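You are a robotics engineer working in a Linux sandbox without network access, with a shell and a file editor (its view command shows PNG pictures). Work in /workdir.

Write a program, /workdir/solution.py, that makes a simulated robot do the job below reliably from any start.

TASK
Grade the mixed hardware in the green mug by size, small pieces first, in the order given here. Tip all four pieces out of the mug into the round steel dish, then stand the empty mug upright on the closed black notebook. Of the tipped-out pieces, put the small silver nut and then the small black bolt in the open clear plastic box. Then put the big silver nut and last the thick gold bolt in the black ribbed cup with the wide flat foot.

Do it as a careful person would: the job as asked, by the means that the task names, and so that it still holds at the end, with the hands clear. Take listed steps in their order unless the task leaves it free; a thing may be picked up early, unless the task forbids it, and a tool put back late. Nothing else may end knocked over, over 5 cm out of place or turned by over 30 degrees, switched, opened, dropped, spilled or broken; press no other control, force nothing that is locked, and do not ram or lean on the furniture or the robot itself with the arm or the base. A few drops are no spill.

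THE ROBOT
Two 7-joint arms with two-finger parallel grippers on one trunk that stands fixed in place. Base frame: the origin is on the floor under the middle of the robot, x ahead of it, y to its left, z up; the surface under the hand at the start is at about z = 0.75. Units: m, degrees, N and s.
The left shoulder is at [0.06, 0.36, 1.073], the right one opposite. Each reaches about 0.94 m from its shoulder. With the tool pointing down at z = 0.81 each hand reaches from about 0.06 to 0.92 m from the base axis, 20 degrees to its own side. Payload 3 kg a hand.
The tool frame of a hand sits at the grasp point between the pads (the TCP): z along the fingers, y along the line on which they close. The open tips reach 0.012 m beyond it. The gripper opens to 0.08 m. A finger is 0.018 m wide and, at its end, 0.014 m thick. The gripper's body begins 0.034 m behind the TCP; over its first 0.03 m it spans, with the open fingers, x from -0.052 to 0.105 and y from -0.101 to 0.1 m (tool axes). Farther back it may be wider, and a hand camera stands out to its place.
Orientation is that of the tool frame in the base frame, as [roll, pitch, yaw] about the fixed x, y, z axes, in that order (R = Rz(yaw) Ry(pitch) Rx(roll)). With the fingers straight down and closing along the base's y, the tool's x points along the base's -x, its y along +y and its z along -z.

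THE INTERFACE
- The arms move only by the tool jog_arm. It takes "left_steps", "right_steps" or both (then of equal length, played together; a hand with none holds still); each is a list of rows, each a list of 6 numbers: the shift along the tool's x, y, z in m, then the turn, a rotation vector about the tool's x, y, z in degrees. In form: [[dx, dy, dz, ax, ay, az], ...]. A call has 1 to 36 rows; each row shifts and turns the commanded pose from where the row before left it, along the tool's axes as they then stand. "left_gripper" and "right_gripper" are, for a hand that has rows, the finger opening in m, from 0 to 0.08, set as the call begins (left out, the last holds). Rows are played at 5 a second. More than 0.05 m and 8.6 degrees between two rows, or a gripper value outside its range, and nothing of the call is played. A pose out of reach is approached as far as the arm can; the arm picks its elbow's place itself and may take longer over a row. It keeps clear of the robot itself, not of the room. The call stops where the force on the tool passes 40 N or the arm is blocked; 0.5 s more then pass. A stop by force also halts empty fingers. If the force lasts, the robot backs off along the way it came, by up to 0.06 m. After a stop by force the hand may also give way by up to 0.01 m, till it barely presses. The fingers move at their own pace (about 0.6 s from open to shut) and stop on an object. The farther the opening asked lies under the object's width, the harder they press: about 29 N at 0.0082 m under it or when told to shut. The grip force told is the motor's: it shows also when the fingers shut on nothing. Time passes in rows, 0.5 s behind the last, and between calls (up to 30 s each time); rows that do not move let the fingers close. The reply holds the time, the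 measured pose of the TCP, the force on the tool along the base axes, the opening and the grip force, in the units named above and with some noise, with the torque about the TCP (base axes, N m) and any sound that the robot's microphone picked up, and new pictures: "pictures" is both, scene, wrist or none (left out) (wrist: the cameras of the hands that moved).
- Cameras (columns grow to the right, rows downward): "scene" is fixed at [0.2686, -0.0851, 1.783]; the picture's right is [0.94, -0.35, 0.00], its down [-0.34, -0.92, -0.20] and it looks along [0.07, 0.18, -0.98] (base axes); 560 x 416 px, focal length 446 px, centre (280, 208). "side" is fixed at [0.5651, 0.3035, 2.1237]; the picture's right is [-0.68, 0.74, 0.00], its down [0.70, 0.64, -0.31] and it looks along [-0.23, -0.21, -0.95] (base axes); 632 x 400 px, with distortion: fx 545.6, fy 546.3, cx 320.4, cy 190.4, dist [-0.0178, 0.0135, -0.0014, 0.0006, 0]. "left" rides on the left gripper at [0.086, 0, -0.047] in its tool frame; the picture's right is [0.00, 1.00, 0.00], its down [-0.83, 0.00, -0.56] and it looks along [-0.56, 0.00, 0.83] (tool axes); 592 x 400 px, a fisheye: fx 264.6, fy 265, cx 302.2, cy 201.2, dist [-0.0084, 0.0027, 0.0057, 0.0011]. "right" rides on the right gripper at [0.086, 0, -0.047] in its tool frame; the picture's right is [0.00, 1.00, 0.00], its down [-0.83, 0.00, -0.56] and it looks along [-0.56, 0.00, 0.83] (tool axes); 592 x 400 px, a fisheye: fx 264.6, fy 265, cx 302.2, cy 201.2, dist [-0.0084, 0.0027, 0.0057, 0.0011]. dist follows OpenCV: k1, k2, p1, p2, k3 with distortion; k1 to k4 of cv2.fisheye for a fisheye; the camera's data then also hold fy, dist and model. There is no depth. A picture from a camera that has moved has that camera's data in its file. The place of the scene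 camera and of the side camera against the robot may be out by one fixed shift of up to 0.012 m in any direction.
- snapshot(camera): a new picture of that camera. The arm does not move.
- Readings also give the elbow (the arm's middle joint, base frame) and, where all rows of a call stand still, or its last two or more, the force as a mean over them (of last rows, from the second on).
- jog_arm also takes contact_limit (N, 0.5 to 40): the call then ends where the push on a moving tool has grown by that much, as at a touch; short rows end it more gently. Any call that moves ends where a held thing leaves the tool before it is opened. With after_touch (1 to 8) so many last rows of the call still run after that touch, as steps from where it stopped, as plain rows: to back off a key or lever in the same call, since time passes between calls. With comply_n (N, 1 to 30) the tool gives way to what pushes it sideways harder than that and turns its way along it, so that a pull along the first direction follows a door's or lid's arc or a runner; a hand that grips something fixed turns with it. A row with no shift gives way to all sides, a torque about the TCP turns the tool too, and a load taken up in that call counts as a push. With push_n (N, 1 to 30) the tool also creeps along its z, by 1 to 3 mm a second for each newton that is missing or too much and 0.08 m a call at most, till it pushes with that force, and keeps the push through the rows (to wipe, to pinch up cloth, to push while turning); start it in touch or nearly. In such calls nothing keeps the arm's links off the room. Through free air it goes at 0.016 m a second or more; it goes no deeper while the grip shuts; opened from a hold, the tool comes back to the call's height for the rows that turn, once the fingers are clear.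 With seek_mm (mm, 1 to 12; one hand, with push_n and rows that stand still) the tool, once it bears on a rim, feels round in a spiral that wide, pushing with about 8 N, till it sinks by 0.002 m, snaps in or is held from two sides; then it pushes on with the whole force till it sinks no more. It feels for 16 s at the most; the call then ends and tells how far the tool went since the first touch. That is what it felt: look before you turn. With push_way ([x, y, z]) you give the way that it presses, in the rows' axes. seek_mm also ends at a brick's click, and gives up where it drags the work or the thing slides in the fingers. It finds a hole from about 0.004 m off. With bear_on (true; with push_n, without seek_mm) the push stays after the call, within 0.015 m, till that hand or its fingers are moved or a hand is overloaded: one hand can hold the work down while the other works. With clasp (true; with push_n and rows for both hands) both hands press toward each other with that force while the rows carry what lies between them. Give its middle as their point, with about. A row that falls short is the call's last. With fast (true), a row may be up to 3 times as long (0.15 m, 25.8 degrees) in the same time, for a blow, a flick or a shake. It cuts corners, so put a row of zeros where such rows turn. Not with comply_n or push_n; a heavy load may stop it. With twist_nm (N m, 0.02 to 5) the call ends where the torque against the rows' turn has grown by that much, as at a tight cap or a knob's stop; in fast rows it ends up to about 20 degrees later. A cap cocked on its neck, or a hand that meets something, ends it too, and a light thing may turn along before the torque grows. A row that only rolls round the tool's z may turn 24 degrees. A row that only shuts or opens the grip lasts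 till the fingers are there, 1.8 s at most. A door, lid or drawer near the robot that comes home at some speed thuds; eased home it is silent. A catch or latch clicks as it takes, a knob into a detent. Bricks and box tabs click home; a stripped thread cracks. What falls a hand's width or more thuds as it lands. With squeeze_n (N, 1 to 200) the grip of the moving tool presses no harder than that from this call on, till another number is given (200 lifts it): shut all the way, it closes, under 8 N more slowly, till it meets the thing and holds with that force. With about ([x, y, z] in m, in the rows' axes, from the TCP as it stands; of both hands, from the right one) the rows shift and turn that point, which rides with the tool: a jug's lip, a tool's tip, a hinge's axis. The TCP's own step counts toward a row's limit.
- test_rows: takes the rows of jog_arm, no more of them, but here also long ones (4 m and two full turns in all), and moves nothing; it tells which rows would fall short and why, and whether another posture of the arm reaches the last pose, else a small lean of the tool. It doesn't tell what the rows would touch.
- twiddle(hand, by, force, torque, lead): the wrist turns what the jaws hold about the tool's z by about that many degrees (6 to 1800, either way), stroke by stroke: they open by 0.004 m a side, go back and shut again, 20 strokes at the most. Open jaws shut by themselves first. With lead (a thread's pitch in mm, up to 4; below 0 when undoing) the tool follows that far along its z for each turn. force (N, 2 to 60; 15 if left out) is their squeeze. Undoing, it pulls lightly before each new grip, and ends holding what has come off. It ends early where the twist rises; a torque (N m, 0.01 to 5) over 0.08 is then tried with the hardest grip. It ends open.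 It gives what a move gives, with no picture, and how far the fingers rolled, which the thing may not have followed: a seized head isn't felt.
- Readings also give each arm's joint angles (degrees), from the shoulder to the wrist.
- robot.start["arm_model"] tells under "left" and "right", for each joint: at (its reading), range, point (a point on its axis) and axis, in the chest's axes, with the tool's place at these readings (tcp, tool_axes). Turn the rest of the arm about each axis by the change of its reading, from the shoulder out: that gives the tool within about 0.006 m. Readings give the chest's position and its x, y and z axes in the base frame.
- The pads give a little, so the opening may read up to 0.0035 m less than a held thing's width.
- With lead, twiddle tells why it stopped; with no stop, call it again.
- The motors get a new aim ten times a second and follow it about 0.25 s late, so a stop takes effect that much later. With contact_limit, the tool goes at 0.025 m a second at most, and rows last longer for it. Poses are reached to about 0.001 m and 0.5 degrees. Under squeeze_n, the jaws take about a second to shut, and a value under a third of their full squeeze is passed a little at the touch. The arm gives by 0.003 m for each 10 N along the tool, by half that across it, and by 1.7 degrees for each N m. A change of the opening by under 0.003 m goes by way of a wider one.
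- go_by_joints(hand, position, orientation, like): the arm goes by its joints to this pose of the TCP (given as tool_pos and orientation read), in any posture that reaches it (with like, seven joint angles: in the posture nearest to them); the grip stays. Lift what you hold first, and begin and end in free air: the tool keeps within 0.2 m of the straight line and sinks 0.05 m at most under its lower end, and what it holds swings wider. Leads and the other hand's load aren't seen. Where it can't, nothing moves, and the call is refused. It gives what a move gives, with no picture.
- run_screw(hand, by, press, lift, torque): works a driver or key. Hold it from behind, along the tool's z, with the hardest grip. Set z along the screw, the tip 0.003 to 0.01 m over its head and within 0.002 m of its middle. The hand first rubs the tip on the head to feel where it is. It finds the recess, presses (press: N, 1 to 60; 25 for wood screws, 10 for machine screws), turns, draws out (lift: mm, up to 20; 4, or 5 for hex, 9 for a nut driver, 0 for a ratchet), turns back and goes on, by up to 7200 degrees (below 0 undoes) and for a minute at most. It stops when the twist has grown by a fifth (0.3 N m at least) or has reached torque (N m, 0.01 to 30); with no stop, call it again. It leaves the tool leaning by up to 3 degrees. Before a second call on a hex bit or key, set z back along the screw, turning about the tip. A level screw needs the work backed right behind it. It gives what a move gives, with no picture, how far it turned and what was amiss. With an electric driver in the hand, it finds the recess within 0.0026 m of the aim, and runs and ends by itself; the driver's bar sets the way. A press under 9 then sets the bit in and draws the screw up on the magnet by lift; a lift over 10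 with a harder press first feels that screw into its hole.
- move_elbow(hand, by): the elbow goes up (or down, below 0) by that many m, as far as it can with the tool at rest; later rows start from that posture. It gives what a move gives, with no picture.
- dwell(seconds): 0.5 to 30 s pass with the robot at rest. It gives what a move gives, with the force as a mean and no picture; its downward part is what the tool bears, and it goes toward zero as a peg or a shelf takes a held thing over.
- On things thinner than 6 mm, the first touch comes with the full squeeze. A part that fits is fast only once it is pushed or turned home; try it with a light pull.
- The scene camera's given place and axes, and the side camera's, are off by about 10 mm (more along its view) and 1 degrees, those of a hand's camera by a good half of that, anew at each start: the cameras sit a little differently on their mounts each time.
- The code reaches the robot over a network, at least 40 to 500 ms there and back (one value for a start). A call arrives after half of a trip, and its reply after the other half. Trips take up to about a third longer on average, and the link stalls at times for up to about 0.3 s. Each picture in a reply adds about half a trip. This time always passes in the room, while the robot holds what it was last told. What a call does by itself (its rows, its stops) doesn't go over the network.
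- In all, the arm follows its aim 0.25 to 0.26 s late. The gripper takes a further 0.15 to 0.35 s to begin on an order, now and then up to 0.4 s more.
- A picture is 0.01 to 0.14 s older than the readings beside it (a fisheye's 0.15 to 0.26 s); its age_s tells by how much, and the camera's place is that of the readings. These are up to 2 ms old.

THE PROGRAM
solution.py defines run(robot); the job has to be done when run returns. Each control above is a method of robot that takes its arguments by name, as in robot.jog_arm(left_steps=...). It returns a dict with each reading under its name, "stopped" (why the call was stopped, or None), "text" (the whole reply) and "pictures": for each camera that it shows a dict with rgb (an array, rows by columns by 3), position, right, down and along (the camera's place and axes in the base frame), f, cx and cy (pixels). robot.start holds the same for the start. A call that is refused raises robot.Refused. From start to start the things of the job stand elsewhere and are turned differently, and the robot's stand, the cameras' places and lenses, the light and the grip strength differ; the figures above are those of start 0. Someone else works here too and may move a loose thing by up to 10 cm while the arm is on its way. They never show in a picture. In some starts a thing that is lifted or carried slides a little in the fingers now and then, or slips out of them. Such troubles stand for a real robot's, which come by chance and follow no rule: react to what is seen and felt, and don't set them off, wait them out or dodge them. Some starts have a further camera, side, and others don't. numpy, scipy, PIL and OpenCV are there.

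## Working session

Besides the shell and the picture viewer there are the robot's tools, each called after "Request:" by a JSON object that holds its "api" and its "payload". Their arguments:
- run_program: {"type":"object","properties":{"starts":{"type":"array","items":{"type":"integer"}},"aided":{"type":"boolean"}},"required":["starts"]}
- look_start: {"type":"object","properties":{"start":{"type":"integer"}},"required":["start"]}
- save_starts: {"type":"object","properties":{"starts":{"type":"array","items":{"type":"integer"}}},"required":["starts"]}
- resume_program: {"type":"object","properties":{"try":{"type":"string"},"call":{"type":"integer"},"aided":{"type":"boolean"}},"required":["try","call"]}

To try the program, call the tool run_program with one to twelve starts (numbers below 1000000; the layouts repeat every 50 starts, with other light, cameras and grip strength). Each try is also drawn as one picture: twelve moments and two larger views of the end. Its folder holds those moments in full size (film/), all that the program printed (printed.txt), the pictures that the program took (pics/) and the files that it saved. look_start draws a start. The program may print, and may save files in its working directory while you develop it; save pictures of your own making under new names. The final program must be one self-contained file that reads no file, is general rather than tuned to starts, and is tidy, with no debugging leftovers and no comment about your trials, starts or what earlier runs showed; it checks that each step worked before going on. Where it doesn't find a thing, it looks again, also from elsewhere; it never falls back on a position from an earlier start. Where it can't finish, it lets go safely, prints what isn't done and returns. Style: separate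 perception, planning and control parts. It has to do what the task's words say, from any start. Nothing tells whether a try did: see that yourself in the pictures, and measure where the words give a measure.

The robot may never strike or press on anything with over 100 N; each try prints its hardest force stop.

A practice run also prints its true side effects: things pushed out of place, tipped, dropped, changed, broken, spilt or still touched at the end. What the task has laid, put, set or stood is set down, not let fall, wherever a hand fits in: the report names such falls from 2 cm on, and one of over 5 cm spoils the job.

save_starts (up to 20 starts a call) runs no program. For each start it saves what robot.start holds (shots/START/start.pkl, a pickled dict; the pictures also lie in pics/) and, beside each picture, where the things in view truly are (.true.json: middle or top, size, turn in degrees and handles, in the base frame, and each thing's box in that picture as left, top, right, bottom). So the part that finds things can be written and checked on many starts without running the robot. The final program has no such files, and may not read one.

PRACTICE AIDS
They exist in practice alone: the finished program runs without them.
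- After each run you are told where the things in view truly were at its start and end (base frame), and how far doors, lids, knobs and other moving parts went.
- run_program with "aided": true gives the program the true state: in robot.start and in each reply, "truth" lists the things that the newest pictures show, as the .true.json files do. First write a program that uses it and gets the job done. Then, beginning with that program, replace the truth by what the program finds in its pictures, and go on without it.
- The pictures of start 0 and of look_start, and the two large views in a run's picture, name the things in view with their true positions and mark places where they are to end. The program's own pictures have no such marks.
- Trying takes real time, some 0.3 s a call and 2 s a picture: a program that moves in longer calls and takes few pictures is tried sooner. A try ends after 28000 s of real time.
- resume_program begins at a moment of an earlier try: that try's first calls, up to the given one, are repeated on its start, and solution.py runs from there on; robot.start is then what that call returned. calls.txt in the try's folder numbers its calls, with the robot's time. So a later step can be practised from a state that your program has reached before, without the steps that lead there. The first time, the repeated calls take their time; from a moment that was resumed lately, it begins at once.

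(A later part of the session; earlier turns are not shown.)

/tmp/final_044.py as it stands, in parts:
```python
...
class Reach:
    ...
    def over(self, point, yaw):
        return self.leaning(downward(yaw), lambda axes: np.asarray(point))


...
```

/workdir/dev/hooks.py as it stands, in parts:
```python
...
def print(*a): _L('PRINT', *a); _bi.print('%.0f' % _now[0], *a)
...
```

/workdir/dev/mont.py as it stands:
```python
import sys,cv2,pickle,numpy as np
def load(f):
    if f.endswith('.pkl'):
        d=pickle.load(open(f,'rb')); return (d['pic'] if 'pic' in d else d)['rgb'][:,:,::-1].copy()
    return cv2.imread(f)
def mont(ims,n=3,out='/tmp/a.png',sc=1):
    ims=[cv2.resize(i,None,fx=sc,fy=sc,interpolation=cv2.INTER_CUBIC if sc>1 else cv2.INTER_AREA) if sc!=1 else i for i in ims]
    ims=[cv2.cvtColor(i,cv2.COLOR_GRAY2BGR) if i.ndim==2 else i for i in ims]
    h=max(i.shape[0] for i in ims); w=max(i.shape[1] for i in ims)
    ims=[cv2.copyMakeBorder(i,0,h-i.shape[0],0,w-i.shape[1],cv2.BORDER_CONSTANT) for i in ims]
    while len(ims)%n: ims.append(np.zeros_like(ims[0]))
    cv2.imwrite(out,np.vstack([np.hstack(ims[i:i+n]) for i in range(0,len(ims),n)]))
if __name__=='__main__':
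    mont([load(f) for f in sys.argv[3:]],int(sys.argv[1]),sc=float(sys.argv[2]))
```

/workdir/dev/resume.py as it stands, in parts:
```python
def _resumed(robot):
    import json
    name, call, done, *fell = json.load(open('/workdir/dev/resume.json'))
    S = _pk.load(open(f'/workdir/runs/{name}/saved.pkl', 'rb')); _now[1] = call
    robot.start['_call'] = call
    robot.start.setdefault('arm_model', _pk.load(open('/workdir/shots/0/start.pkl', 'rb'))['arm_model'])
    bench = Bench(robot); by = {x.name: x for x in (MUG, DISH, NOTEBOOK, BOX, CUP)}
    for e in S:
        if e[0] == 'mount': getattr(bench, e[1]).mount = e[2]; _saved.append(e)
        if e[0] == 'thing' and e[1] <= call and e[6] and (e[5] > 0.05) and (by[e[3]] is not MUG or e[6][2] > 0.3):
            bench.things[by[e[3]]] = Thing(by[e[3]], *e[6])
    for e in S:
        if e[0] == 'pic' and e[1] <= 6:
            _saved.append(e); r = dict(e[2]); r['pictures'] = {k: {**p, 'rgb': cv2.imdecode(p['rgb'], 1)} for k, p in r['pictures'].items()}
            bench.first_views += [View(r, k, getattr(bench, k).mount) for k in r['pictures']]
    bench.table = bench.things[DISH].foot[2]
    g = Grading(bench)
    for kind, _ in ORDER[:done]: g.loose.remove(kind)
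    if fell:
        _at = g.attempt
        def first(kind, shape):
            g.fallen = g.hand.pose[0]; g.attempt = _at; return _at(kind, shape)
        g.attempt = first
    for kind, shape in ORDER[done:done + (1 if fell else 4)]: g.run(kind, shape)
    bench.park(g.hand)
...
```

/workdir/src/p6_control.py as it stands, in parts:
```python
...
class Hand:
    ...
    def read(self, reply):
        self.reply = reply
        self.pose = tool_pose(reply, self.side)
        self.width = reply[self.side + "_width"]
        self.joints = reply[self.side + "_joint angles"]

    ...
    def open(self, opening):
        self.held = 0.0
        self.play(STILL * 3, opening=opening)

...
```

Request:
{"api": "run_program", "payload": {"starts": [502,506,510,514,517,521,526,530,533,537,542,549], "aided": false}}

```text
start 502: the program ran to its end; ended at 367 s after 102 calls; force stops 0; side effects: none; picture: runs/044_start502/film.png
truly, at the start (base frame, m): mug middle [0.35, -0.198, 0.797], turned -90.0 degrees; steel parts dish middle [0.294, 0.067, 0.771], turned -150.0 degrees; notebook middle [0.589, -0.098, 0.756], turned 96.0 degrees; spares box middle [0.305, 0.292, 0.78], turned 23.0 degrees; short five-millimetre bolt middle [0.331, -0.189, 0.76], turned -85.0 degrees; ten-millimetre nut middle [0.346, -0.162, 0.761], turned -90.0 degrees; ribbed end cap middle [0.551, 0.195, 0.762], turned 150.0 degrees; short eight-millimetre bolt middle [0.371, -0.184, 0.762], turned -90.0 degrees; big silver bolt middle [0.55, -0.3, 0.771], turned -78.0 degrees; big silver nut middle [0.55, -0.3, 0.765], turned -78.0 degrees; yellow bolt middle [0.515, -0.24, 0.768], turned -78.0 degrees; yellow nut middle [0.515, -0.24, 0.764], turned -78.0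 degrees; vented controller lid middle [0.559, 0.328, 0.784], turned -61.0 degrees; small black pot middle [0.839, 0.123, 0.767], turned -90.0 degrees; black controller box middle [0.566, 0.331, 0.766], turned -69.0 degrees; green circuit board middle [0.63, -0.4, 0.76], turned -82.0 degrees
truly, at the end (base frame, m): mug middle [0.578, -0.107, 0.81], turned -132.0 degrees; steel parts dish middle [0.294, 0.067, 0.771], turned -150.0 degrees; notebook middle [0.589, -0.098, 0.756], turned 96.0 degrees; six-millimetre nut middle [0.333, 0.282, 0.759], turned 88.0 degrees; spares box middle [0.305, 0.292, 0.78], turned 23.0 degrees; short five-millimetre bolt middle [0.283, 0.293, 0.757], turned 8.0 degrees; ten-millimetre nut middle [0.55, 0.195, 0.758], turned 161.0 degrees; ribbed end cap middle [0.55, 0.195, 0.762], turned 150.0 degrees; short eight-millimetre bolt middle [0.546, 0.191, 0.766], turned -12.0 degrees; soldering iron middle [0.644, -0.515, 0.793], turned -90.0 degrees; vented controller lid middle [0.559, 0.328, 0.784], turned -61.0 degrees; soldering iron cord middle [0.581, -0.601, 0.757]; black controller box middle [0.566, 0.331, 0.766], turned -69.0 degrees; big silver bolt middle [0.55, -0.3, 0.771], turned -78.0 degrees; big silver nut middle [0.55, -0.3, 0.765], turned -78.0 degrees; green circuit board middle [0.63, -0.4, 0.76], turned -82.0 degrees
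truly, parts that move: touch pad slides from 0 (shut) to 1 (open) mm: -0 at the start, -0 to -0 on the way, -0 at the end; controller power button slides from 0 (shut) to 2 (open) mm: -0 at the start, -0 to -0 on the way, -0 at the end

start 506: the program ran to its end; ended at 521 s after 147 calls; force stops 0; side effects: none; picture: runs/044_start506/film.png
truly, at the start (base frame, m): mug middle [0.35, -0.248, 0.797], turned -90.0 degrees; steel parts dish middle [0.391, 0.094, 0.771], turned -50.0 degrees; notebook middle [0.542, -0.162, 0.756], turned 81.0 degrees; spares box middle [0.325, 0.347, 0.78], turned 26.0 degrees; short five-millimetre bolt middle [0.331, -0.239, 0.76], turned -85.0 degrees; ten-millimetre nut middle [0.346, -0.212, 0.761], turned -90.0 degrees; ribbed end cap middle [0.733, 0.063, 0.762], turned 117.0 degrees; short eight-millimetre bolt middle [0.371, -0.234, 0.762], turned -90.0 degrees; vented controller lid middle [0.559, 0.278, 0.784], turned -61.0 degrees; black controller box middle [0.566, 0.281, 0.766], turned -69.0 degrees; small black pot middle [0.84, 0.073, 0.767], turned -90.0 degrees; yellow bolt middle [0.515, -0.29, 0.768], turned -78.0 degrees; yellow nut middle [0.515, -0.29, 0.764], turned -78.0 degrees; big silver bolt middle [0.55, -0.35, 0.771], turned -78.0 degrees; big silver nut middle [0.55, -0.35, 0.765], turned -78.0 degrees; six-millimetre washer middle [0.877, 0.122, 0.751], turned -65.0 degrees
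truly, at the end (base frame, m): mug middle [0.535, -0.176, 0.81], turned -132.0 degrees; steel parts dish middle [0.394, 0.087, 0.771], turned -49.0 degrees; notebook middle [0.542, -0.162, 0.756], turned 81.0 degrees; spares box middle [0.325, 0.347, 0.78], turned 26.0 degrees; short five-millimetre bolt middle [0.287, 0.333, 0.757], turned 100.0 degrees; ten-millimetre nut middle [0.734, 0.064, 0.758], turned 37.0 degrees; ribbed end cap middle [0.733, 0.063, 0.762], turned 117.0 degrees; short eight-millimetre bolt middle [0.735, 0.066, 0.766], turned -39.0 degrees; soldering iron middle [0.644, -0.565, 0.793], turned -90.0 degrees; big silver bolt middle [0.55, -0.35, 0.771], turned -78.0 degrees; big silver nut middle [0.55, -0.35, 0.765], turned -78.0 degrees; yellow bolt middle [0.515, -0.29, 0.768], turned -78.0 degrees; yellow nut middle [0.515, -0.29, 0.764], turned -78.0 degrees; green circuit board middle [0.63, -0.45, 0.76], turned -82.0 degrees; soldering iron cord middle [0.581, -0.651, 0.757]; vented controller lid middle [0.559, 0.278, 0.784], turned -61.0 degrees
truly, parts that move: controller power button slides from 0 (shut) to 2 (open) mm: -0 at the start, -0 to -0 on the way, -0 at the end
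the big silver nut is not in the black cup: the fingers have missed the big silver nut; trying again

start 510: the program ran to its end; ended at 510 s after 133 calls; force stops 0; side effects: none; picture: runs/044_start510/film.png
truly, at the start (base frame, m): mug middle [0.35, -0.298, 0.797], turned -90.0 degrees; steel parts dish middle [0.315, -0.098, 0.771], turned 64.0 degrees; notebook middle [0.56, -0.21, 0.756], turned -90.0 degrees; six-millimetre nut middle [0.348, -0.298, 0.759], turned -90.0 degrees; spares box middle [0.293, 0.388, 0.78], turned -107.0 degrees; ten-millimetre nut middle [0.346, -0.262, 0.761], turned -90.0 degrees; ribbed end cap middle [0.55, -0.035, 0.762], turned -48.0 degrees; short eight-millimetre bolt middle [0.371, -0.284, 0.762], turned -90.0 degrees; yellow bolt middle [0.515, -0.34, 0.768], turned -78.0 degrees; yellow nut middle [0.515, -0.34, 0.764], turned -78.0 degrees; big silver bolt middle [0.55, -0.4, 0.771], turned -78.0 degrees; big silver nut middle [0.55, -0.4, 0.765], turned -78.0 degrees
truly, at the end (base frame, m): mug middle [0.549, -0.222, 0.81], turned -142.0 degrees; steel parts dish middle [0.311, -0.094, 0.771], turned 68.0 degrees; notebook middle [0.56, -0.21, 0.756], turned -90.0 degrees; spares box middle [0.293, 0.388, 0.78], turned -107.0 degrees; ten-millimetre nut middle [0.549, -0.035, 0.758], turned 6.0 degrees; ribbed end cap middle [0.55, -0.035, 0.762], turned -48.0 degrees; short eight-millimetre bolt middle [0.545, -0.033, 0.766], turned -50.0 degrees; big silver bolt middle [0.55, -0.4, 0.771], turned -78.0 degrees; big silver nut middle [0.55, -0.4, 0.765], turned -78.0 degrees; yellow bolt middle [0.515, -0.34, 0.768], turned -78.0 degrees; yellow nut middle [0.515,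 -0.34, 0.764], turned -78.0 degrees; soldering iron middle [0.644, -0.615, 0.793], turned -90.0 degrees; green circuit board middle [0.63, -0.5, 0.76], turned -82.0 degrees; black controller box cord middle [0.667, 0.478, 0.764]; controller plug middle [0.768, 0.6, 0.88], turned -90.0 degrees; long six-millimetre bolt middle [0.645, 0.413, 0.754], turned 110.0 degrees
truly, parts that move: controller power button slides from 0 (shut) to 2 (open) mm: -0 at the start, -0 to -0 on the way, -0 at the end; touch pad slides from 0 (shut) to 1 (open) mm: -0 at the start, -0 to -0 on the way, -0 at the end

start 514: the program ran to its end; ended at 586 s after 167 calls; force stops 0; side effects: none; picture: runs/044_start514/film.png
truly, at the start (base frame, m): mug middle [0.4, -0.248, 0.797], turned -90.0 degrees; steel parts dish middle [0.453, 0.04, 0.771], turned -25.0 degrees; notebook middle [0.63, -0.185, 0.756], turned -89.0 degrees; spares box middle [0.384, 0.359, 0.78], turned 168.0 degrees; short five-millimetre bolt middle [0.381, -0.239, 0.76], turned -85.0 degrees; ten-millimetre nut middle [0.396, -0.212, 0.761], turned -90.0 degrees; ribbed end cap middle [0.716, 0.034, 0.762], turned -140.0 degrees; short eight-millimetre bolt middle [0.421, -0.234, 0.762], turned -90.0 degrees; big silver bolt middle [0.6, -0.35, 0.771], turned -78.0 degrees; big silver nut middle [0.6, -0.35, 0.765], turned -78.0 degrees; yellow bolt middle [0.565, -0.29, 0.768], turned -78.0 degrees; yellow nut middle [0.565, -0.29, 0.764], turned -78.0 degrees; green circuit board middle [0.68, -0.45, 0.76], turned -82.0 degrees; soldering iron middle [0.694, -0.565, 0.793], turned -90.0 degrees; vented controller lid middle [0.609, 0.278, 0.784], turned -61.0 degrees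; soldering iron rest middle [0.7, -0.565, 0.778], turned -90.0 degrees
truly, at the end (base frame, m): mug middle [0.625, -0.189, 0.81], turned -138.0 degrees; steel parts dish middle [0.453, 0.04, 0.771], turned -26.0 degrees; notebook middle [0.63, -0.185, 0.756], turned -89.0 degrees; spares box middle [0.384, 0.359, 0.78], turned 168.0 degrees; ten-millimetre nut middle [0.715, 0.035, 0.758], turned -87.0 degrees; ribbed end cap middle [0.716, 0.034, 0.762], turned -140.0 degrees; short eight-millimetre bolt middle [0.721, 0.028, 0.766], turned 155.0 degrees; soldering iron middle [0.694, -0.565, 0.793], turned -90.0 degrees; big silver bolt middle [0.6, -0.35, 0.771], turned -78.0 degrees; big silver nut middle [0.6, -0.35, 0.765], turned -78.0 degrees; yellow bolt middle [0.565, -0.29, 0.768], turned -78.0 degrees; yellow nut middle [0.565, -0.29, 0.764], turned -78.0 degrees; soldering iron cord middle [0.631, -0.651, 0.757]; vented controller lid middle [0.609, 0.278, 0.784], turned -61.0 degrees; green circuit board middle [0.68, -0.45, 0.76], turned -82.0 degrees
truly, parts that move: controller power button slides from 0 (shut) to 2 (open) mm: -0 at the start, -0 to -0 on the way, -0 at the end
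the small silver nut is not in the clear box: the fingers have missed the small silver nut; trying again

start 517: the program ran to its end; ended at 425 s after 102 calls; force stops 0; side effects: none; picture: runs/044_start517/film.png
truly, at the start (base frame, m): mug middle [0.35, -0.248, 0.797], turned -90.0 degrees; steel parts dish middle [0.363, -0.022, 0.771], turned -2.0 degrees; notebook middle [0.627, -0.17, 0.756], turned -175.0 degrees; six-millimetre nut middle [0.348, -0.248, 0.759], turned -90.0 degrees; spares box middle [0.313, 0.222, 0.78], turned -46.0 degrees; ten-millimetre nut middle [0.346, -0.212, 0.761], turned -90.0 degrees; ribbed end cap middle [0.534, 0.077, 0.762], turned 96.0 degrees; short eight-millimetre bolt middle [0.371, -0.234, 0.762], turned -90.0 degrees; soldering iron middle [0.644, -0.565, 0.793], turned -90.0 degrees; big silver bolt middle [0.55, -0.35, 0.771], turned -78.0 degrees; big silver nut middle [0.55, -0.35, 0.765], turned -78.0 degrees; green circuit board middle [0.63, -0.45, 0.76], turned -82.0 degrees; yellow bolt middle [0.515, -0.29, 0.768], turned -78.0 degrees; yellow nut middle [0.515, -0.29, 0.764], turned -78.0 degrees; soldering iron rest middle [0.65, -0.565, 0.778], turned -90.0 degrees; soldering iron cord middle [0.581, -0.651, 0.757]
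truly, at the end (base frame, m): mug middle [0.61, -0.182, 0.81], turned -139.0 degrees; steel parts dish middle [0.363, -0.022, 0.771], turned -2.0 degrees; notebook middle [0.627, -0.17, 0.756], turned -175.0 degrees; six-millimetre nut middle [0.331, 0.201, 0.756], turned -3.0 degrees; spares box middle [0.313, 0.222, 0.78], turned -46.0 degrees; short five-millimetre bolt middle [0.288, 0.243, 0.757], turned -82.0 degrees; ten-millimetre nut middle [0.535, 0.07, 0.762], turned -18.0 degrees; ribbed end cap middle [0.535, 0.076, 0.762], turned 96.0 degrees; short eight-millimetre bolt middle [0.54, 0.087, 0.759], turned 145.0 degrees; soldering iron middle [0.644, -0.565, 0.793], turned -90.0 degrees; big silver bolt middle [0.55, -0.35, 0.771], turned -78.0 degrees; big silver nut middle [0.55, -0.35, 0.765], turned -78.0 degrees; yellow bolt middle [0.515, -0.29, 0.768], turned -78.0 degrees; yellow nut middle [0.515, -0.29, 0.764], turned -78.0 degrees; green circuit board middle [0.63, -0.45, 0.76], turned -82.0 degrees; soldering iron cord middle [0.581, -0.651, 0.757]
truly, parts that move: controller power button slides from 0 (shut) to 2 (open) mm: -0 at the start, -0 to -0 on the way, -0 at the end

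start 521: the program ran to its end; ended at 515 s after 139 calls; force stops 0; side effects: none; picture: runs/044_start521/film.png
truly, at the start (base frame, m): mug middle [0.35, -0.248, 0.797], turned -90.0 degrees; steel parts dish middle [0.417, 0.106, 0.771], turned 100.0 degrees; notebook middle [0.584, -0.142, 0.756], turned 92.0 degrees; six-millimetre nut middle [0.348, -0.248, 0.759], turned -90.0 degrees; spares box middle [0.337, 0.364, 0.78], turned 83.0 degrees; short five-millimetre bolt middle [0.331, -0.239, 0.76], turned -85.0 degrees; ten-millimetre nut middle [0.346, -0.212, 0.761], turned -90.0 degrees; ribbed end cap middle [0.738, 0.123, 0.762], turned 151.0 degrees; short eight-millimetre bolt middle [0.371, -0.234, 0.762], turned -90.0 degrees; yellow bolt middle [0.515, -0.29, 0.768], turned -78.0 degrees; yellow nut middle [0.515, -0.29, 0.764], turned -78.0 degrees; big silver bolt middle [0.55, -0.35, 0.771], turned -78.0 degrees; big silver nut middle [0.55, -0.35, 0.765], turned -78.0 degrees; vented controller lid middle [0.559, 0.278, 0.784], turned -61.0 degrees; green circuit board middle [0.63, -0.45, 0.76], turned -82.0 degrees; black controller box middle [0.566, 0.281, 0.766], turned -69.0 degrees
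truly, at the end (base frame, m): mug middle [0.572, -0.152, 0.81], turned -134.0 degrees; steel parts dish middle [0.417, 0.106, 0.771], turned 100.0 degrees; notebook middle [0.584, -0.142, 0.756], turned 92.0 degrees; spares box middle [0.337, 0.364, 0.78], turned 83.0 degrees; ten-millimetre nut middle [0.737, 0.122, 0.758], turned 160.0 degrees; ribbed end cap middle [0.738, 0.123, 0.762], turned 151.0 degrees; short eight-millimetre bolt middle [0.739, 0.125, 0.766], turned 160.0 degrees; soldering iron middle [0.644, -0.565, 0.793], turned -90.0 degrees; big silver bolt middle [0.55, -0.35, 0.771], turned -78.0 degrees; big silver nut middle [0.55, -0.35, 0.765], turned -78.0 degrees; yellow bolt middle [0.515, -0.29, 0.768], turned -78.0 degrees; yellow nut middle [0.515, -0.29, 0.764], turned -78.0 degrees; green circuit board middle [0.63, -0.45, 0.76], turned -82.0 degrees; soldering iron cord middle [0.581, -0.651, 0.757]; vented controller lid middle [0.559, 0.278, 0.784], turned -61.0 degrees; long six-millimetre bolt middle [0.645, 0.463, 0.754], turned 110.0 degrees
truly, parts that move: controller power button slides from 0 (shut) to 2 (open) mm: -0 at the start, -0 to -0 on the way, -0 at the end; touch pad slides from 0 (shut) to 1 (open) mm: -0 at the start, -0 to -0 on the way, -0 at the end
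the big silver nut is not in the black cup: the fingers have missed the big silver nut; trying again

start 526: the program ran to its end; ended at 419 s after 117 calls; force stops 0; side effects: none; picture: runs/044_start526/film.png
truly, at the start (base frame, m): mug middle [0.4, -0.298, 0.797], turned -90.0 degrees; steel parts dish middle [0.364, -0.051, 0.771], turned -156.0 degrees; notebook middle [0.625, -0.197, 0.756], turned 87.0 degrees; spares box middle [0.434, 0.285, 0.78], turned -82.0 degrees; short five-millimetre bolt middle [0.381, -0.289, 0.76], turned -85.0 degrees; ten-millimetre nut middle [0.396, -0.262, 0.761], turned -90.0 degrees; ribbed end cap middle [0.802, 0.148, 0.762], turned 88.0 degrees; short eight-millimetre bolt middle [0.421, -0.284, 0.762], turned -90.0 degrees; vented controller lid middle [0.609, 0.228, 0.784], turned -61.0 degrees; black controller box middle [0.616, 0.231, 0.766], turned -69.0 degrees; big silver bolt middle [0.6, -0.4, 0.771], turned -78.0 degrees; big silver nut middle [0.6, -0.4, 0.765], turned -78.0 degrees; yellow bolt middle [0.565, -0.34, 0.768], turned -78.0 degrees; yellow nut middle [0.565, -0.34, 0.764], turned -78.0 degrees; soldering iron middle [0.694, -0.615, 0.793], turned -90.0 degrees; green circuit board middle [0.68, -0.5, 0.76], turned -82.0 degrees
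truly, at the end (base frame, m): mug middle [0.613, -0.205, 0.81], turned -139.0 degrees; steel parts dish middle [0.364, -0.051, 0.771], turned -156.0 degrees; notebook middle [0.625, -0.197, 0.756], turned 87.0 degrees; spares box middle [0.434, 0.285, 0.78], turned -82.0 degrees; short five-millimetre bolt middle [0.43, 0.318, 0.757], turned -6.0 degrees; ten-millimetre nut middle [0.816, 0.151, 0.758], turned 102.0 degrees; ribbed end cap middle [0.802, 0.148, 0.762], turned 88.0 degrees; short eight-millimetre bolt middle [0.801, 0.145, 0.759], turned -61.0 degrees; big silver bolt middle [0.6, -0.4, 0.771], turned -78.0 degrees; big silver nut middle [0.6, -0.4, 0.765], turned -78.0 degrees; yellow bolt middle [0.565, -0.34, 0.768], turned -78.0 degrees; yellow nut middle [0.565, -0.34, 0.764], turned -78.0 degrees; soldering iron middle [0.694, -0.615, 0.793], turned -90.0 degrees; green circuit board middle [0.68, -0.5, 0.76], turned -82.0 degrees
truly, parts that move: controller power button slides from 0 (shut) to 2 (open) mm: -0 at the start, -0 to -0 on the way, -0 at the end

start 530: the program ran to its end; ended at 448 s after 113 calls; force stops 0; side effects: none; picture: runs/044_start530/film.png
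truly, at the start (base frame, m): mug middle [0.4, -0.248, 0.797], turned -90.0 degrees; steel parts dish middle [0.377, -0.006, 0.771], turned -173.0 degrees; notebook middle [0.609, -0.138, 0.756], turned 73.0 degrees; spares box middle [0.35, 0.295, 0.78], turned 175.0 degrees; ten-millimetre nut middle [0.396, -0.212, 0.761], turned -90.0 degrees; ribbed end cap middle [0.764, 0.098, 0.762], turned 29.0 degrees; short eight-millimetre bolt middle [0.421, -0.234, 0.762], turned -90.0 degrees; vented controller lid middle [0.609, 0.278, 0.784], turned -61.0 degrees; yellow bolt middle [0.565, -0.29, 0.768], turned -78.0 degrees; yellow nut middle [0.565, -0.29, 0.764], turned -78.0 degrees; big silver bolt middle [0.6, -0.35, 0.771], turned -78.0 degrees; big silver nut middle [0.6, -0.35, 0.765], turned -78.0 degrees; black controller box middle [0.616, 0.281, 0.766], turned -69.0 degrees
truly, at the end (base frame, m): mug middle [0.601, -0.15, 0.81], turned -135.0 degrees; steel parts dish middle [0.377, -0.006, 0.771], turned -173.0 degrees; notebook middle [0.611, -0.138, 0.756], turned 73.0 degrees; spares box middle [0.35, 0.295, 0.78], turned 175.0 degrees; ten-millimetre nut middle [0.761, 0.096, 0.758], turned 43.0 degrees; ribbed end cap middle [0.764, 0.098, 0.762], turned 29.0 degrees; short eight-millimetre bolt middle [0.763, 0.097, 0.766], turned -20.0 degrees; soldering iron middle [0.694, -0.565, 0.793], turned -90.0 degrees; big silver bolt middle [0.6, -0.35, 0.771], turned -78.0 degrees; big silver nut middle [0.6, -0.35, 0.765], turned -78.0 degrees; yellow bolt middle [0.565, -0.29, 0.768], turned -78.0 degrees; yellow nut middle [0.565, -0.29, 0.764], turned -78.0 degrees; soldering iron cord middle [0.631, -0.651, 0.757]; vented controller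 lid middle [0.609, 0.278, 0.784], turned -61.0 degrees; green circuit board middle [0.68, -0.45, 0.76], turned -82.0 degrees
truly, parts that move: controller power button slides from 0 (shut) to 2 (open) mm: -0 at the start, -0 to -0 on the way, -0 at the end
the mug does not stand empty on the notebook: it has slipped from the fingers; trying again

start 533: the program ran to its end; ended at 462 s after 126 calls; force stops 0; side effects: none; picture: runs/044_start533/film.png
truly, at the start (base frame, m): mug middle [0.4, -0.248, 0.797], turned -90.0 degrees; steel parts dish middle [0.344, 0.034, 0.771], turned -151.0 degrees; notebook middle [0.591, -0.16, 0.756], turned -3.0 degrees; spares box middle [0.365, 0.232, 0.78], turned -159.0 degrees; short five-millimetre bolt middle [0.381, -0.239, 0.76], turned -85.0 degrees; ten-millimetre nut middle [0.396, -0.212, 0.761], turned -90.0 degrees; ribbed end cap middle [0.813, 0.181, 0.762], turned -58.0 degrees; short eight-millimetre bolt middle [0.421, -0.234, 0.762], turned -90.0 degrees; yellow bolt middle [0.565, -0.29, 0.768], turned -78.0 degrees; yellow nut middle [0.565, -0.29, 0.764], turned -78.0 degrees; big silver bolt middle [0.6, -0.35, 0.771], turned -78.0 degrees; big silver nut middle [0.6, -0.35, 0.765], turned -78.0 degrees; vented controller lid middle [0.609, 0.278, 0.784], turned -61.0 degrees; green circuit board middle [0.68, -0.45, 0.76], turned -82.0 degrees; soldering iron middle [0.694, -0.565, 0.793], turned -90.0 degrees
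truly, at the end (base frame, m): mug middle [0.581, -0.173, 0.81], turned -137.0 degrees; steel parts dish middle [0.344, 0.034, 0.771], turned -151.0 degrees; notebook middle [0.591, -0.16, 0.756], turned -3.0 degrees; spares box middle [0.365, 0.232, 0.78], turned -159.0 degrees; short five-millimetre bolt middle [0.346, 0.22, 0.757], turned -106.0 degrees; ten-millimetre nut middle [0.815, 0.181, 0.758], turned 107.0 degrees; ribbed end cap middle [0.813, 0.181, 0.762], turned -58.0 degrees; short eight-millimetre bolt middle [0.813, 0.18, 0.766], turned 167.0 degrees; soldering iron middle [0.694, -0.565, 0.793], turned -90.0 degrees; big silver bolt middle [0.6, -0.35, 0.771], turned -78.0 degrees; big silver nut middle [0.6, -0.35, 0.765], turned -78.0 degrees; yellow bolt middle [0.565, -0.29, 0.768], turned -78.0 degrees; yellow nut middle [0.565, -0.29, 0.764], turned -78.0 degrees; soldering iron cord middle [0.631, -0.651, 0.757]; vented controller lid middle [0.609, 0.278, 0.784], turned -61.0 degrees; green circuit board middle [0.68, -0.45, 0.76], turned -82.0 degrees
truly, parts that move: controller power button slides from 0 (shut) to 2 (open) mm: -0 at the start, -0 to -0 on the way, -0 at the end; ctrl key slides from 0 (shut) to 1 (open) mm: -0 at the start, -0 to -0 on the way, -0 at the end

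start 537: the program ran to its end; ended at 510 s after 141 calls; force stops 0; side effects: none; picture: runs/044_start537/film.png
truly, at the start (base frame, m): mug middle [0.5, -0.198, 0.797], turned -90.0 degrees; steel parts dish middle [0.578, 0.073, 0.771], turned 8.0 degrees; notebook middle [0.709, -0.127, 0.756], turned 90.0 degrees; spares box middle [0.502, 0.241, 0.78], turned 5.0 degrees; short five-millimetre bolt middle [0.481, -0.189, 0.76], turned -85.0 degrees; ten-millimetre nut middle [0.496, -0.162, 0.761], turned -90.0 degrees; ribbed end cap middle [0.83, 0.111, 0.762], turned 35.0 degrees; short eight-millimetre bolt middle [0.521, -0.184, 0.762], turned -90.0 degrees; vented controller lid middle [0.709, 0.328, 0.784], turned -61.0 degrees; black controller box middle [0.716, 0.331, 0.766], turned -69.0 degrees; yellow bolt middle [0.665, -0.24, 0.768], turned -78.0 degrees; yellow nut middle [0.665, -0.24, 0.764], turned -78.0 degrees; big silver bolt middle [0.7, -0.3, 0.771], turned -78.0 degrees; big silver nut middle [0.7, -0.3, 0.765], turned -78.0 degrees
truly, at the end (base frame, m): mug middle [0.698, -0.14, 0.81], turned -135.0 degrees; steel parts dish middle [0.578, 0.073, 0.771], turned 8.0 degrees; notebook middle [0.709, -0.127, 0.756], turned 90.0 degrees; spares box middle [0.502, 0.241, 0.78], turned 5.0 degrees; short five-millimetre bolt middle [0.559, 0.236, 0.757], turned -107.0 degrees; ten-millimetre nut middle [0.832, 0.111, 0.758], turned 41.0 degrees; ribbed end cap middle [0.828, 0.112, 0.762], turned 34.0 degrees; short eight-millimetre bolt middle [0.831, 0.113, 0.766], turned -18.0 degrees
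truly, parts that move: controller power button slides from 0 (shut) to 2 (open) mm: -0 at the start, -0 to -0 on the way, -0 at the end

start 542: the program ran to its end; ended at 397 s after 104 calls; force stops 0; side effects: none; picture: runs/044_start542/film.png
truly, at the start (base frame, m): mug middle [0.4, -0.198, 0.797], turned -90.0 degrees; steel parts dish middle [0.394, 0.039, 0.771], turned -102.0 degrees; notebook middle [0.613, 0.026, 0.756], turned -18.0 degrees; spares box middle [0.352, 0.386, 0.78], turned -40.0 degrees; short five-millimetre bolt middle [0.381, -0.189, 0.76], turned -85.0 degrees; ten-millimetre nut middle [0.396, -0.162, 0.761], turned -90.0 degrees; ribbed end cap middle [0.786, 0.267, 0.762], turned -143.0 degrees; short eight-millimetre bolt middle [0.421, -0.184, 0.762], turned -90.0 degrees; big silver bolt middle [0.6, -0.3, 0.771], turned -78.0 degrees; big silver nut middle [0.6, -0.3, 0.765], turned -78.0 degrees; yellow bolt middle [0.565, -0.24, 0.768], turned -78.0 degrees; yellow nut middle [0.565, -0.24, 0.764], turned -78.0 degrees; green circuit board middle [0.68, -0.4, 0.76], turned -82.0 degrees; soldering iron middle [0.694, -0.515, 0.793], turned -90.0 degrees; vented controller lid middle [0.609, 0.328, 0.784], turned -61.0 degrees; medium spanner middle [0.8, -0.13, 0.754], turned -90.0 degrees
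truly, at the end (base frame, m): mug middle [0.606, 0.012, 0.81], turned -121.0 degrees; steel parts dish middle [0.394, 0.039, 0.771], turned -102.0 degrees; notebook middle [0.613, 0.026, 0.756], turned -18.0 degrees; spares box middle [0.352, 0.386, 0.78], turned -40.0 degrees; ten-millimetre nut middle [0.785, 0.267, 0.758], turned -7.0 degrees; ribbed end cap middle [0.786, 0.267, 0.762], turned -143.0 degrees; short eight-millimetre bolt middle [0.791, 0.261, 0.766], turned 153.0 degrees; soldering iron middle [0.694, -0.515, 0.793], turned -90.0 degrees; vented controller lid middle [0.609, 0.328, 0.784], turned -61.0 degrees; soldering iron cord middle [0.631, -0.601, 0.757]; black controller box middle [0.616, 0.331, 0.766], turned -69.0 degrees; big silver bolt middle [0.6, -0.3, 0.771], turned -78.0 degrees; big silver nut middle [0.6, -0.3, 0.765], turned -78.0 degrees
truly, parts that move: controller power button slides from 0 (shut) to 2 (open) mm: -0 at the start, -0 to -0 on the way, -0 at the end

start 549: the program ran to its end; ended at 89 s after 20 calls; force stops 0; side effects: mug tipped; picture: runs/044_start549/film.png
truly, at the start (base frame, m): mug middle [0.35, -0.248, 0.797], turned -90.0 degrees; steel parts dish middle [0.366, 0.164, 0.771], turned 153.0 degrees; notebook middle [0.59, -0.146, 0.756], turned -99.0 degrees; spares box middle [0.304, 0.393, 0.78], turned -68.0 degrees; short five-millimetre bolt middle [0.331, -0.239, 0.76], turned -85.0 degrees; ten-millimetre nut middle [0.346, -0.212, 0.761], turned -90.0 degrees; ribbed end cap middle [0.629, 0.02, 0.762], turned 121.0 degrees; short eight-millimetre bolt middle [0.371, -0.234, 0.762], turned -90.0 degrees; yellow bolt middle [0.515, -0.29, 0.768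], turned -78.0 degrees; yellow nut middle [0.515, -0.29, 0.764], turned -78.0 degrees; big silver bolt middle [0.55, -0.35, 0.771], turned -78.0 degrees; big silver nut middle [0.55, -0.35, 0.765], turned -78.0 degrees; vented controller lid middle [0.559, 0.278, 0.784], turned -61.0 degrees; green circuit board middle [0.63, -0.45, 0.76], turned -82.0 degrees; black controller box middle [0.566, 0.281, 0.766], turned -69.0 degrees; soldering iron middle [0.644, -0.565, 0.793], turned -90.0 degrees
truly, at the end (base frame, m): mug middle [0.346, -0.189, 0.781], turned -38.0 degrees; steel parts dish middle [0.366, 0.164, 0.771], turned 153.0 degrees; notebook middle [0.59, -0.146, 0.756], turned -99.0 degrees; spares box middle [0.304, 0.393, 0.78], turned -68.0 degrees; short five-millimetre bolt middle [0.35, -0.148, 0.761], turned -26.0 degrees; ten-millimetre nut middle [0.327, -0.171, 0.761], turned 56.0 degrees; ribbed end cap middle [0.629, 0.02, 0.762], turned 121.0 degrees; soldering iron middle [0.644, -0.565, 0.793], turned -90.0 degrees; big silver bolt middle [0.55, -0.35, 0.771], turned -78.0 degrees; big silver nut middle [0.55, -0.35, 0.765], turned -78.0 degrees; yellow bolt middle [0.515, -0.29, 0.768], turned -78.0 degrees; yellow nut middle [0.515, -0.29, 0.764], turned -78.0 degrees; green circuit board middle [0.63, -0.45, 0.76], turned -82.0 degrees; soldering iron cord middle [0.581, -0.651, 0.757]; vented controller lid middle [0.559, 0.278, 0.784], turned -61.0 degrees; long six-millimetre bolt middle [0.645, 0.463, 0.754], turned 110.0 degrees
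truly, parts that move: controller power button slides from 0 (shut) to 2 (open) mm: -0 at the start, -0 to -0 on the way, -0 at the end
the mug does not stand empty on the notebook: it has slipped from the fingers; trying again
Stopped: the mug has fallen over. Not done: tip the pieces into the dish and stand the mug on the notebook; put the small silver nut in the clear box; put the small black bolt in the clear box; put the big silver nut in the black cup; put the thick gold bolt in the black cup.
```

```bash
cd /workdir
cat runs/044_start549/calls.txt | tr '\n' ';'; ls runs/044_start549/film; ls runs/044_start549/pics | grep png | tail -8; python3 - <<'E'
import sys,glob,cv2
sys.path.insert(0,'/workdir/dev')
from mont import mont
fs=sorted(glob.glob('/workdir/runs/044_start549/film/*.png'))[-6:]
ims=[]
for f in fs:
    im=cv2.imread(f); cv2.putText(im,f.split('/')[-1],(5,20),0,0.6,(0,0,255),2); ims.append(im)
print(ims[0].shape)
mont(ims,3)
E
```

```text
1 2.5 s jog_arm;2 5.3 s jog_arm;3 8.3 s jog_arm;4 11.6 s jog_arm;5 14.7 s jog_arm;6 17.3 s jog_arm;7 51.7 s jog_arm;8 55.7 s jog_arm;9 59.7 s jog_arm;10 62.3 s jog_arm;11 64.0 s jog_arm;12 65.4 s jog_arm;13 67.7 s jog_arm;14 68.6 s jog_arm;15 69.5 s jog_arm;16 74.3 s jog_arm;17 76.9 s jog_arm;18 80.4 s jog_arm;19 85.5 s jog_arm;20 89.2 s jog_arm;00_0s.png
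01_5s.png
02_12s.png
03_17s.png
04_52s.png
05_60s.png
06_60s.png
07_65s.png
08_74s.png
09_80s.png
10_86s.png
11_89s.png
008_right.png
012_right.png
013_right.png
019_right.png
022_right.png
024_right.png
025_right.png
027_right.png
(400, 640, 3)
```

View /tmp/a.png

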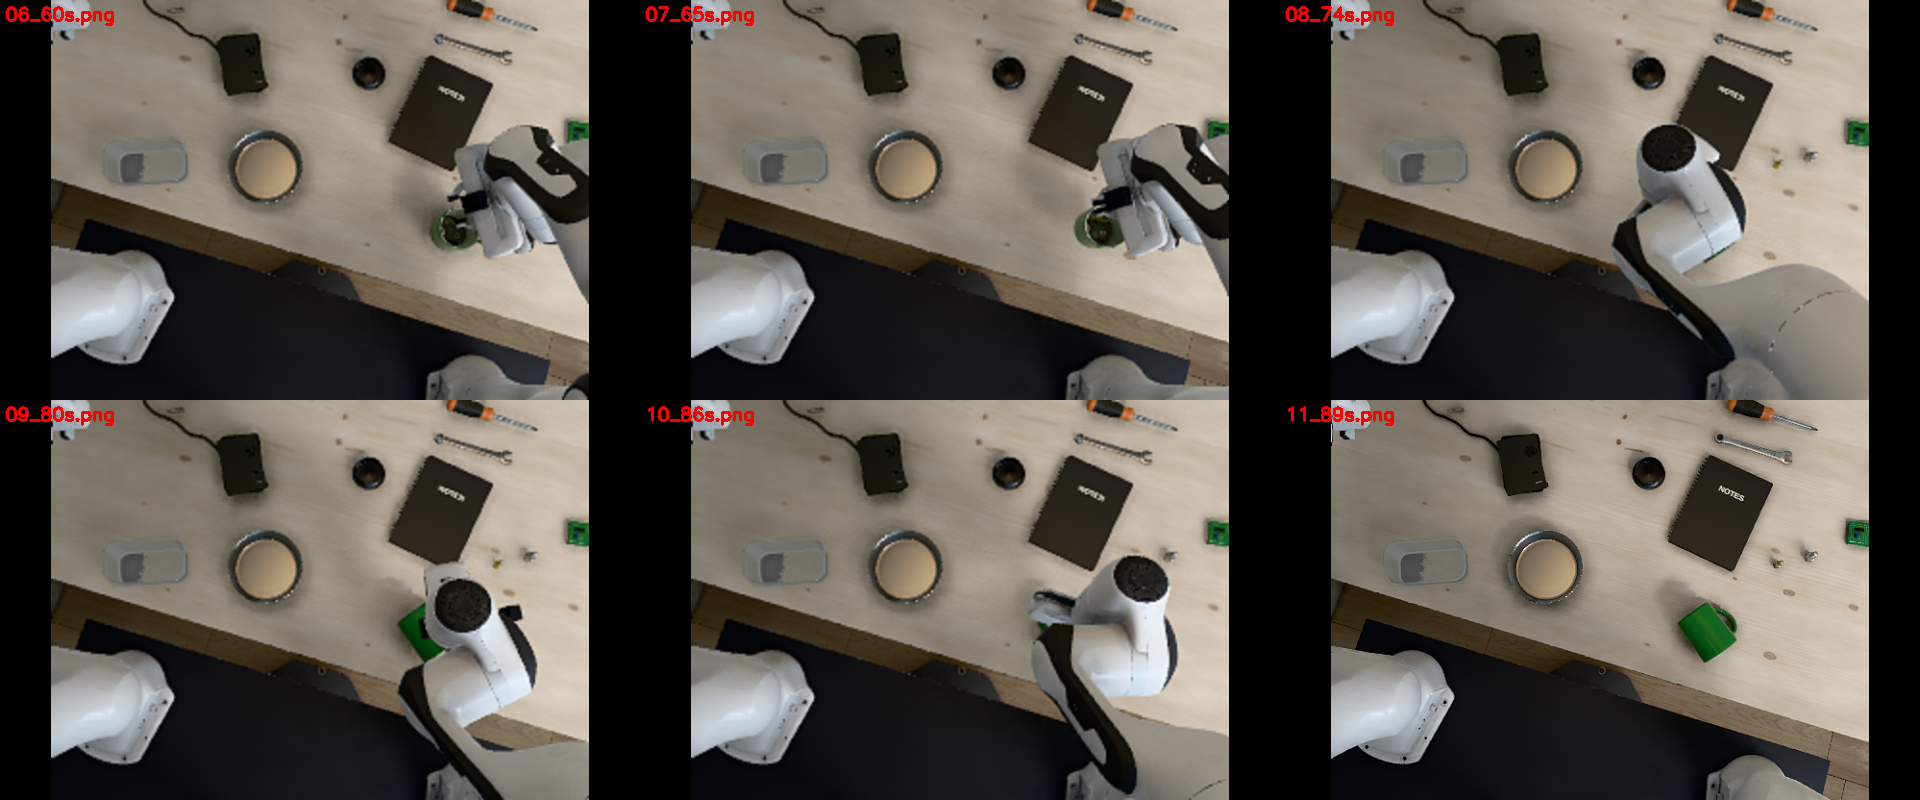

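```bash
cd /workdir; python3 - <<'E'
import glob,re
n=0
for f in sorted(glob.glob('runs/0[1234][0-9]_start*/log.txt')):
    L=open(f).read().splitlines(); n+=1
    for i,l in enumerate(L):
        if 'PRINT the mug does not' in l and 'slipped' in l:
            prev=[m for m in L[:i] if '  . r ' in m][-3:-1]
            print(f.split('/')[1], 'STOP' if any('Stopped' in m for m in L) else 'ok  ', ' | '.join(re.sub(r' f \[.*','',m.replace('  . r jog','')) for m in prev))
print(n)
E
sed -n 110,239p src/p3_things.py
```

```text
015_start8 ok     9  58.2  9 {'contact_limit': 4.0} [ 432.2 -160.   834.6] w36.3 |  10  60.0  3 {'right_gripper': 0.0} [ 432.1 -159.9  835. ] w6.2
023_start102 STOP  12  63.4  4  [ 381.  -161.4  895.3] w6.5 |  13  66.6  11  [214.3   0.8 923.5] w0.0
023_start104 ok    11  65.3  3 {'right_gripper': 0.0} [ 382.1 -158.   836.5] w6.6 |  12  67.1  5  [ 381.3 -160.1  895.2] w0.0
025_start152 ok    11  62.9  3 {'right_gripper': 0.0} [ 379.5 -159.1  835.9] w6.5 |  12  64.6  4  [ 378.7 -159.7  894.7] w0.0
030_start259 ok    12  65.6  5  [ 382.2 -208.3  894.2] w15.0 |  13  66.8  17  [ 381.  -203.   897.9] w0.0
034_start318 ok    12  66.8  5  [ 377.3 -259.1  896.8] w6.3 |  13  70.4  16  [ 414.7 -183.7  924.7] w0.1
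034_start318 ok    23 103.4  5  [ 417.2 -134.3  894.2] w4.7 |  24 106.3  11  [ 413.7 -183.5  928.2] w0.0
043_start99 ok    11  66.1  3 {'right_gripper': 0.0} [ 380.2 -210.2  834.6] w6.1 |  12  67.9  5  [ 379.3 -209.9  895.7] w0.1
175


def level_cues(views, shape, middle, span, pitch):
    """Edges and tint on the levels of the shape's two outlines, averaged over the views."""
    cues = np.zeros((2, 2 * span + 1, 2 * span + 1, 4), np.float32)
    for view in views:
        sheet = Sheet(view, middle + shape.top.z * UP, span * pitch, pitch)
        weight = (sheet.clear / (1 + (sheet.grain / 0.0018) ** 4)).astype(np.float32)
        pixels = view.project(sheet.points)
        if shape is not MUG:
            weight *= 1 - cv2.dilate(lookup(tint_map(view, "green"), pixels), disc(0.003 / pitch))
        tint = lookup(tint_map(view, shape.tint), pixels)
        layer = np.dstack([sheet.edges(0.1, 1.2), tint, np.ones_like(tint)]) * weight[..., None]
        cues[0] += layer
        cues[1] += lookup(layer, sheet.pixel(sheet.points + (shape.base.z - shape.top.z) * UP))
    return cues / (cues[..., 3:] + 0.2)


def match_shape(views, shape, middle, reach, pitch, yaws, taken=()):
    """The place within reach of middle, on its level, where the shape's outlines and tint fit best."""
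    size = int((np.hypot(shape.top.half_x, shape.top.half_y) + 0.01) / pitch)
    span = int(reach / pitch) + size
    grid = pitch * np.dstack(np.meshgrid(np.arange(-span, span + 1), np.arange(-span, span + 1), 0))
    stencil = grid[span - size:span + size + 1, span - size:span + size + 1]
    top, base = level_cues(views, shape, middle, span, pitch)
    free = np.ones(grid.shape[:2], bool)
    for thing in taken:
        free &= thing.distance(middle + grid, thing.shape.top) > 0.02

    def mean(image, where):
        return cv2.filter2D(image, -1, where / np.abs(where).sum())

    def edge(cue, distance):
        band = np.exp(-0.5 * (distance / (0.6 * pitch)) ** 2)
        normal = 2 * np.arctan2(*np.gradient(distance))
        return -sum(cv2.filter2D(cue[..., i], -1, band * wave(normal) / band.sum())
                    for i, wave in enumerate((np.cos, np.sin)))

    best = Thing(shape, middle, 0.0, -1.0)
    for yaw in yaws:
        above, below = (outline.distance(stencil @ turn(UP, yaw)) for outline in (shape.top, shape.base))
        inner, outer = np.abs(above + 0.0035) < 0.0035, np.abs(above - 0.0035) < 0.0035
        seen = [mean(top[..., 3], band) for band in (inner, outer)]
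        step = (mean(top[..., 2], inner) / (seen[0] + 0.01) - mean(top[..., 2], outer) / (seen[1] + 0.01)) * seen[1]
        cues = edge(top, above), edge(base, below), step, mean(base[..., 2], below < 0)
        score = sum(weight * cue for weight, cue in zip(shape.weights, cues)) * free
        _, peak, _, (u, v) = cv2.minMaxLoc(score[size:-size, size:-size])
        if peak > best.score:
            best = Thing(shape, middle + grid[v + size, u + size], yaw, peak)
    return best


def best_match(views, shape, middle, reach, yaws, enough, taken=()):
    """Matches a shape first coarsely and then finely; None if it fits too poorly."""
    round_ = shape.top.corner == shape.top.half_x
    rough = match_shape(views, shape, middle, reach, 0.002, [0.0] if round_ else yaws, taken)
    if rough.score < enough:
        return None
    yaws = [0.0] if round_ else rough.yaw + np.arange(-6, 6.1, 2.0)
    fine = match_shape(views, shape, rough.foot, 0.016 if shape is DISH else 0.005, 0.0008, yaws)
    fine.score = rough.score
    return fine


def find_thing(views, shape, middle, reach, taken=()):
    """Finds a thing whose foot is level with middle and within reach of it; None if unseen."""
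    return best_match(views, shape, middle, reach, np.arange(0, 180, 7.5), shape.enough, taken)


def find_again(views, thing):
    """A known thing as fresh views show it; None if it no longer stands there."""
    seen = best_match(views, thing.shape, thing.foot, 0.025, [thing.yaw], 0.4 * thing.shape.enough)
    return seen if seen and apart(seen.foot, thing.foot) < 0.012 else None


def handle_side(views, mug):
    """The azimuth at which the handle stands out from the mug."""
    angles = np.arange(0, 360, 3.0)
    loop = np.array([(0.052, 0.081), (0.060, 0.081), (0.067, 0.075), (0.072, 0.066), (0.073, 0.055)])
    points = mug.foot + heading(angles)[:, None] * loop[:, :1] + loop[:, 1:] * UP
    body = np.vstack([at(mug.foot, z) + 0.041 * heading(angles) for z in (mug.foot[2], mug.rim[2])])
    votes = 0.0
    for view in views:
        green = (tint_map(view, "green") - 0.3) * view.clear
        fill_hull(green, view.project(body), 0)
        votes = votes + lookup(green, view.project(points)).mean(1)
    return angles[np.argmax(sum(np.roll(votes, k) for k in range(-2, 3)))]


def mug_is_upright(view, mug):
    """Whether a view from above shows the inside of the mug where its mouth should be."""
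    mouth = mug.rim + heading(np.arange(0, 360, 15.0))[:, None] * np.array([[0.01], [0.02], [0.028]])
    return lookup(tint_map(view, "green"), view.project(mouth)).mean() < 0.25


def best_silhouette(view, poses):
    """Which of these poses of the mug covers the picture's green best, and how well."""
    green = (tint_map(view, "green") - 0.5) * view.clear
    ring = MUG.base.corner * heading(np.arange(0, 360, 10.0))
    body = np.vstack([ring - 0.002 * UP, ring - 0.083 * UP, 0.87 * ring - MUG.top.z * UP])
    fits = []
    for rim, axes in poses:
        cover = np.zeros_like(view.clear)
        fill_hull(cover, view.project(rim + body @ axes.T), 1)
        if (view.eye - rim) @ axes[:, 2] > 0:       # its inside shows, which is not green
            fill_hull(cover, view.project(rim + 0.93 * ring @ axes.T), 0)
        inside = green[(cover & view.clear) > 0]
        fits.append((inside.sum(), inside.sum() / (0.5 * inside.size + 1)))
    best = int(np.argmax([total for total, _ in fits]))
    return best, fits[best][1]


def mug_in_hand(view, hold):
    """The held mug's pose in the tool frame: since hold, it may have pivoted or slid between the pads."""
    holds = [(turn(Y, pivot) @ (hold[0] - slide * hold[1][:, 2]), turn(Y, pivot) @ hold[1])
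             for pivot in np.arange(-90, 41, 2.0) for slide in np.arange(-4, 17, 2) / 1000]
    place, axes = view.tool
    best, share = best_silhouette(view, [(place + axes @ rim, axes @ own) for rim, own in holds])
    return holds[best] if share > 0.6 else hold


def is_there(view, thing):
    """Whether a single low view bears out the place of a thing; the mug is seen from its side."""
    if thing.shape is not MUG:
        return match_shape([view], thing.shape, thing.foot, 0.004, 0.002, [thing.yaw]).score > 0.6 * thing.shape.enough
    shifts = 0.002 * np.array([(x, y, 0) for x in range(-6, 7) for y in range(-6, 7)])
    best, share = best_silhouette(view, [(thing.rim + shift, np.eye(3)) for shift in shifts])
    return share > 0.6 and np.linalg.norm(shifts[best]) < 0.008
```

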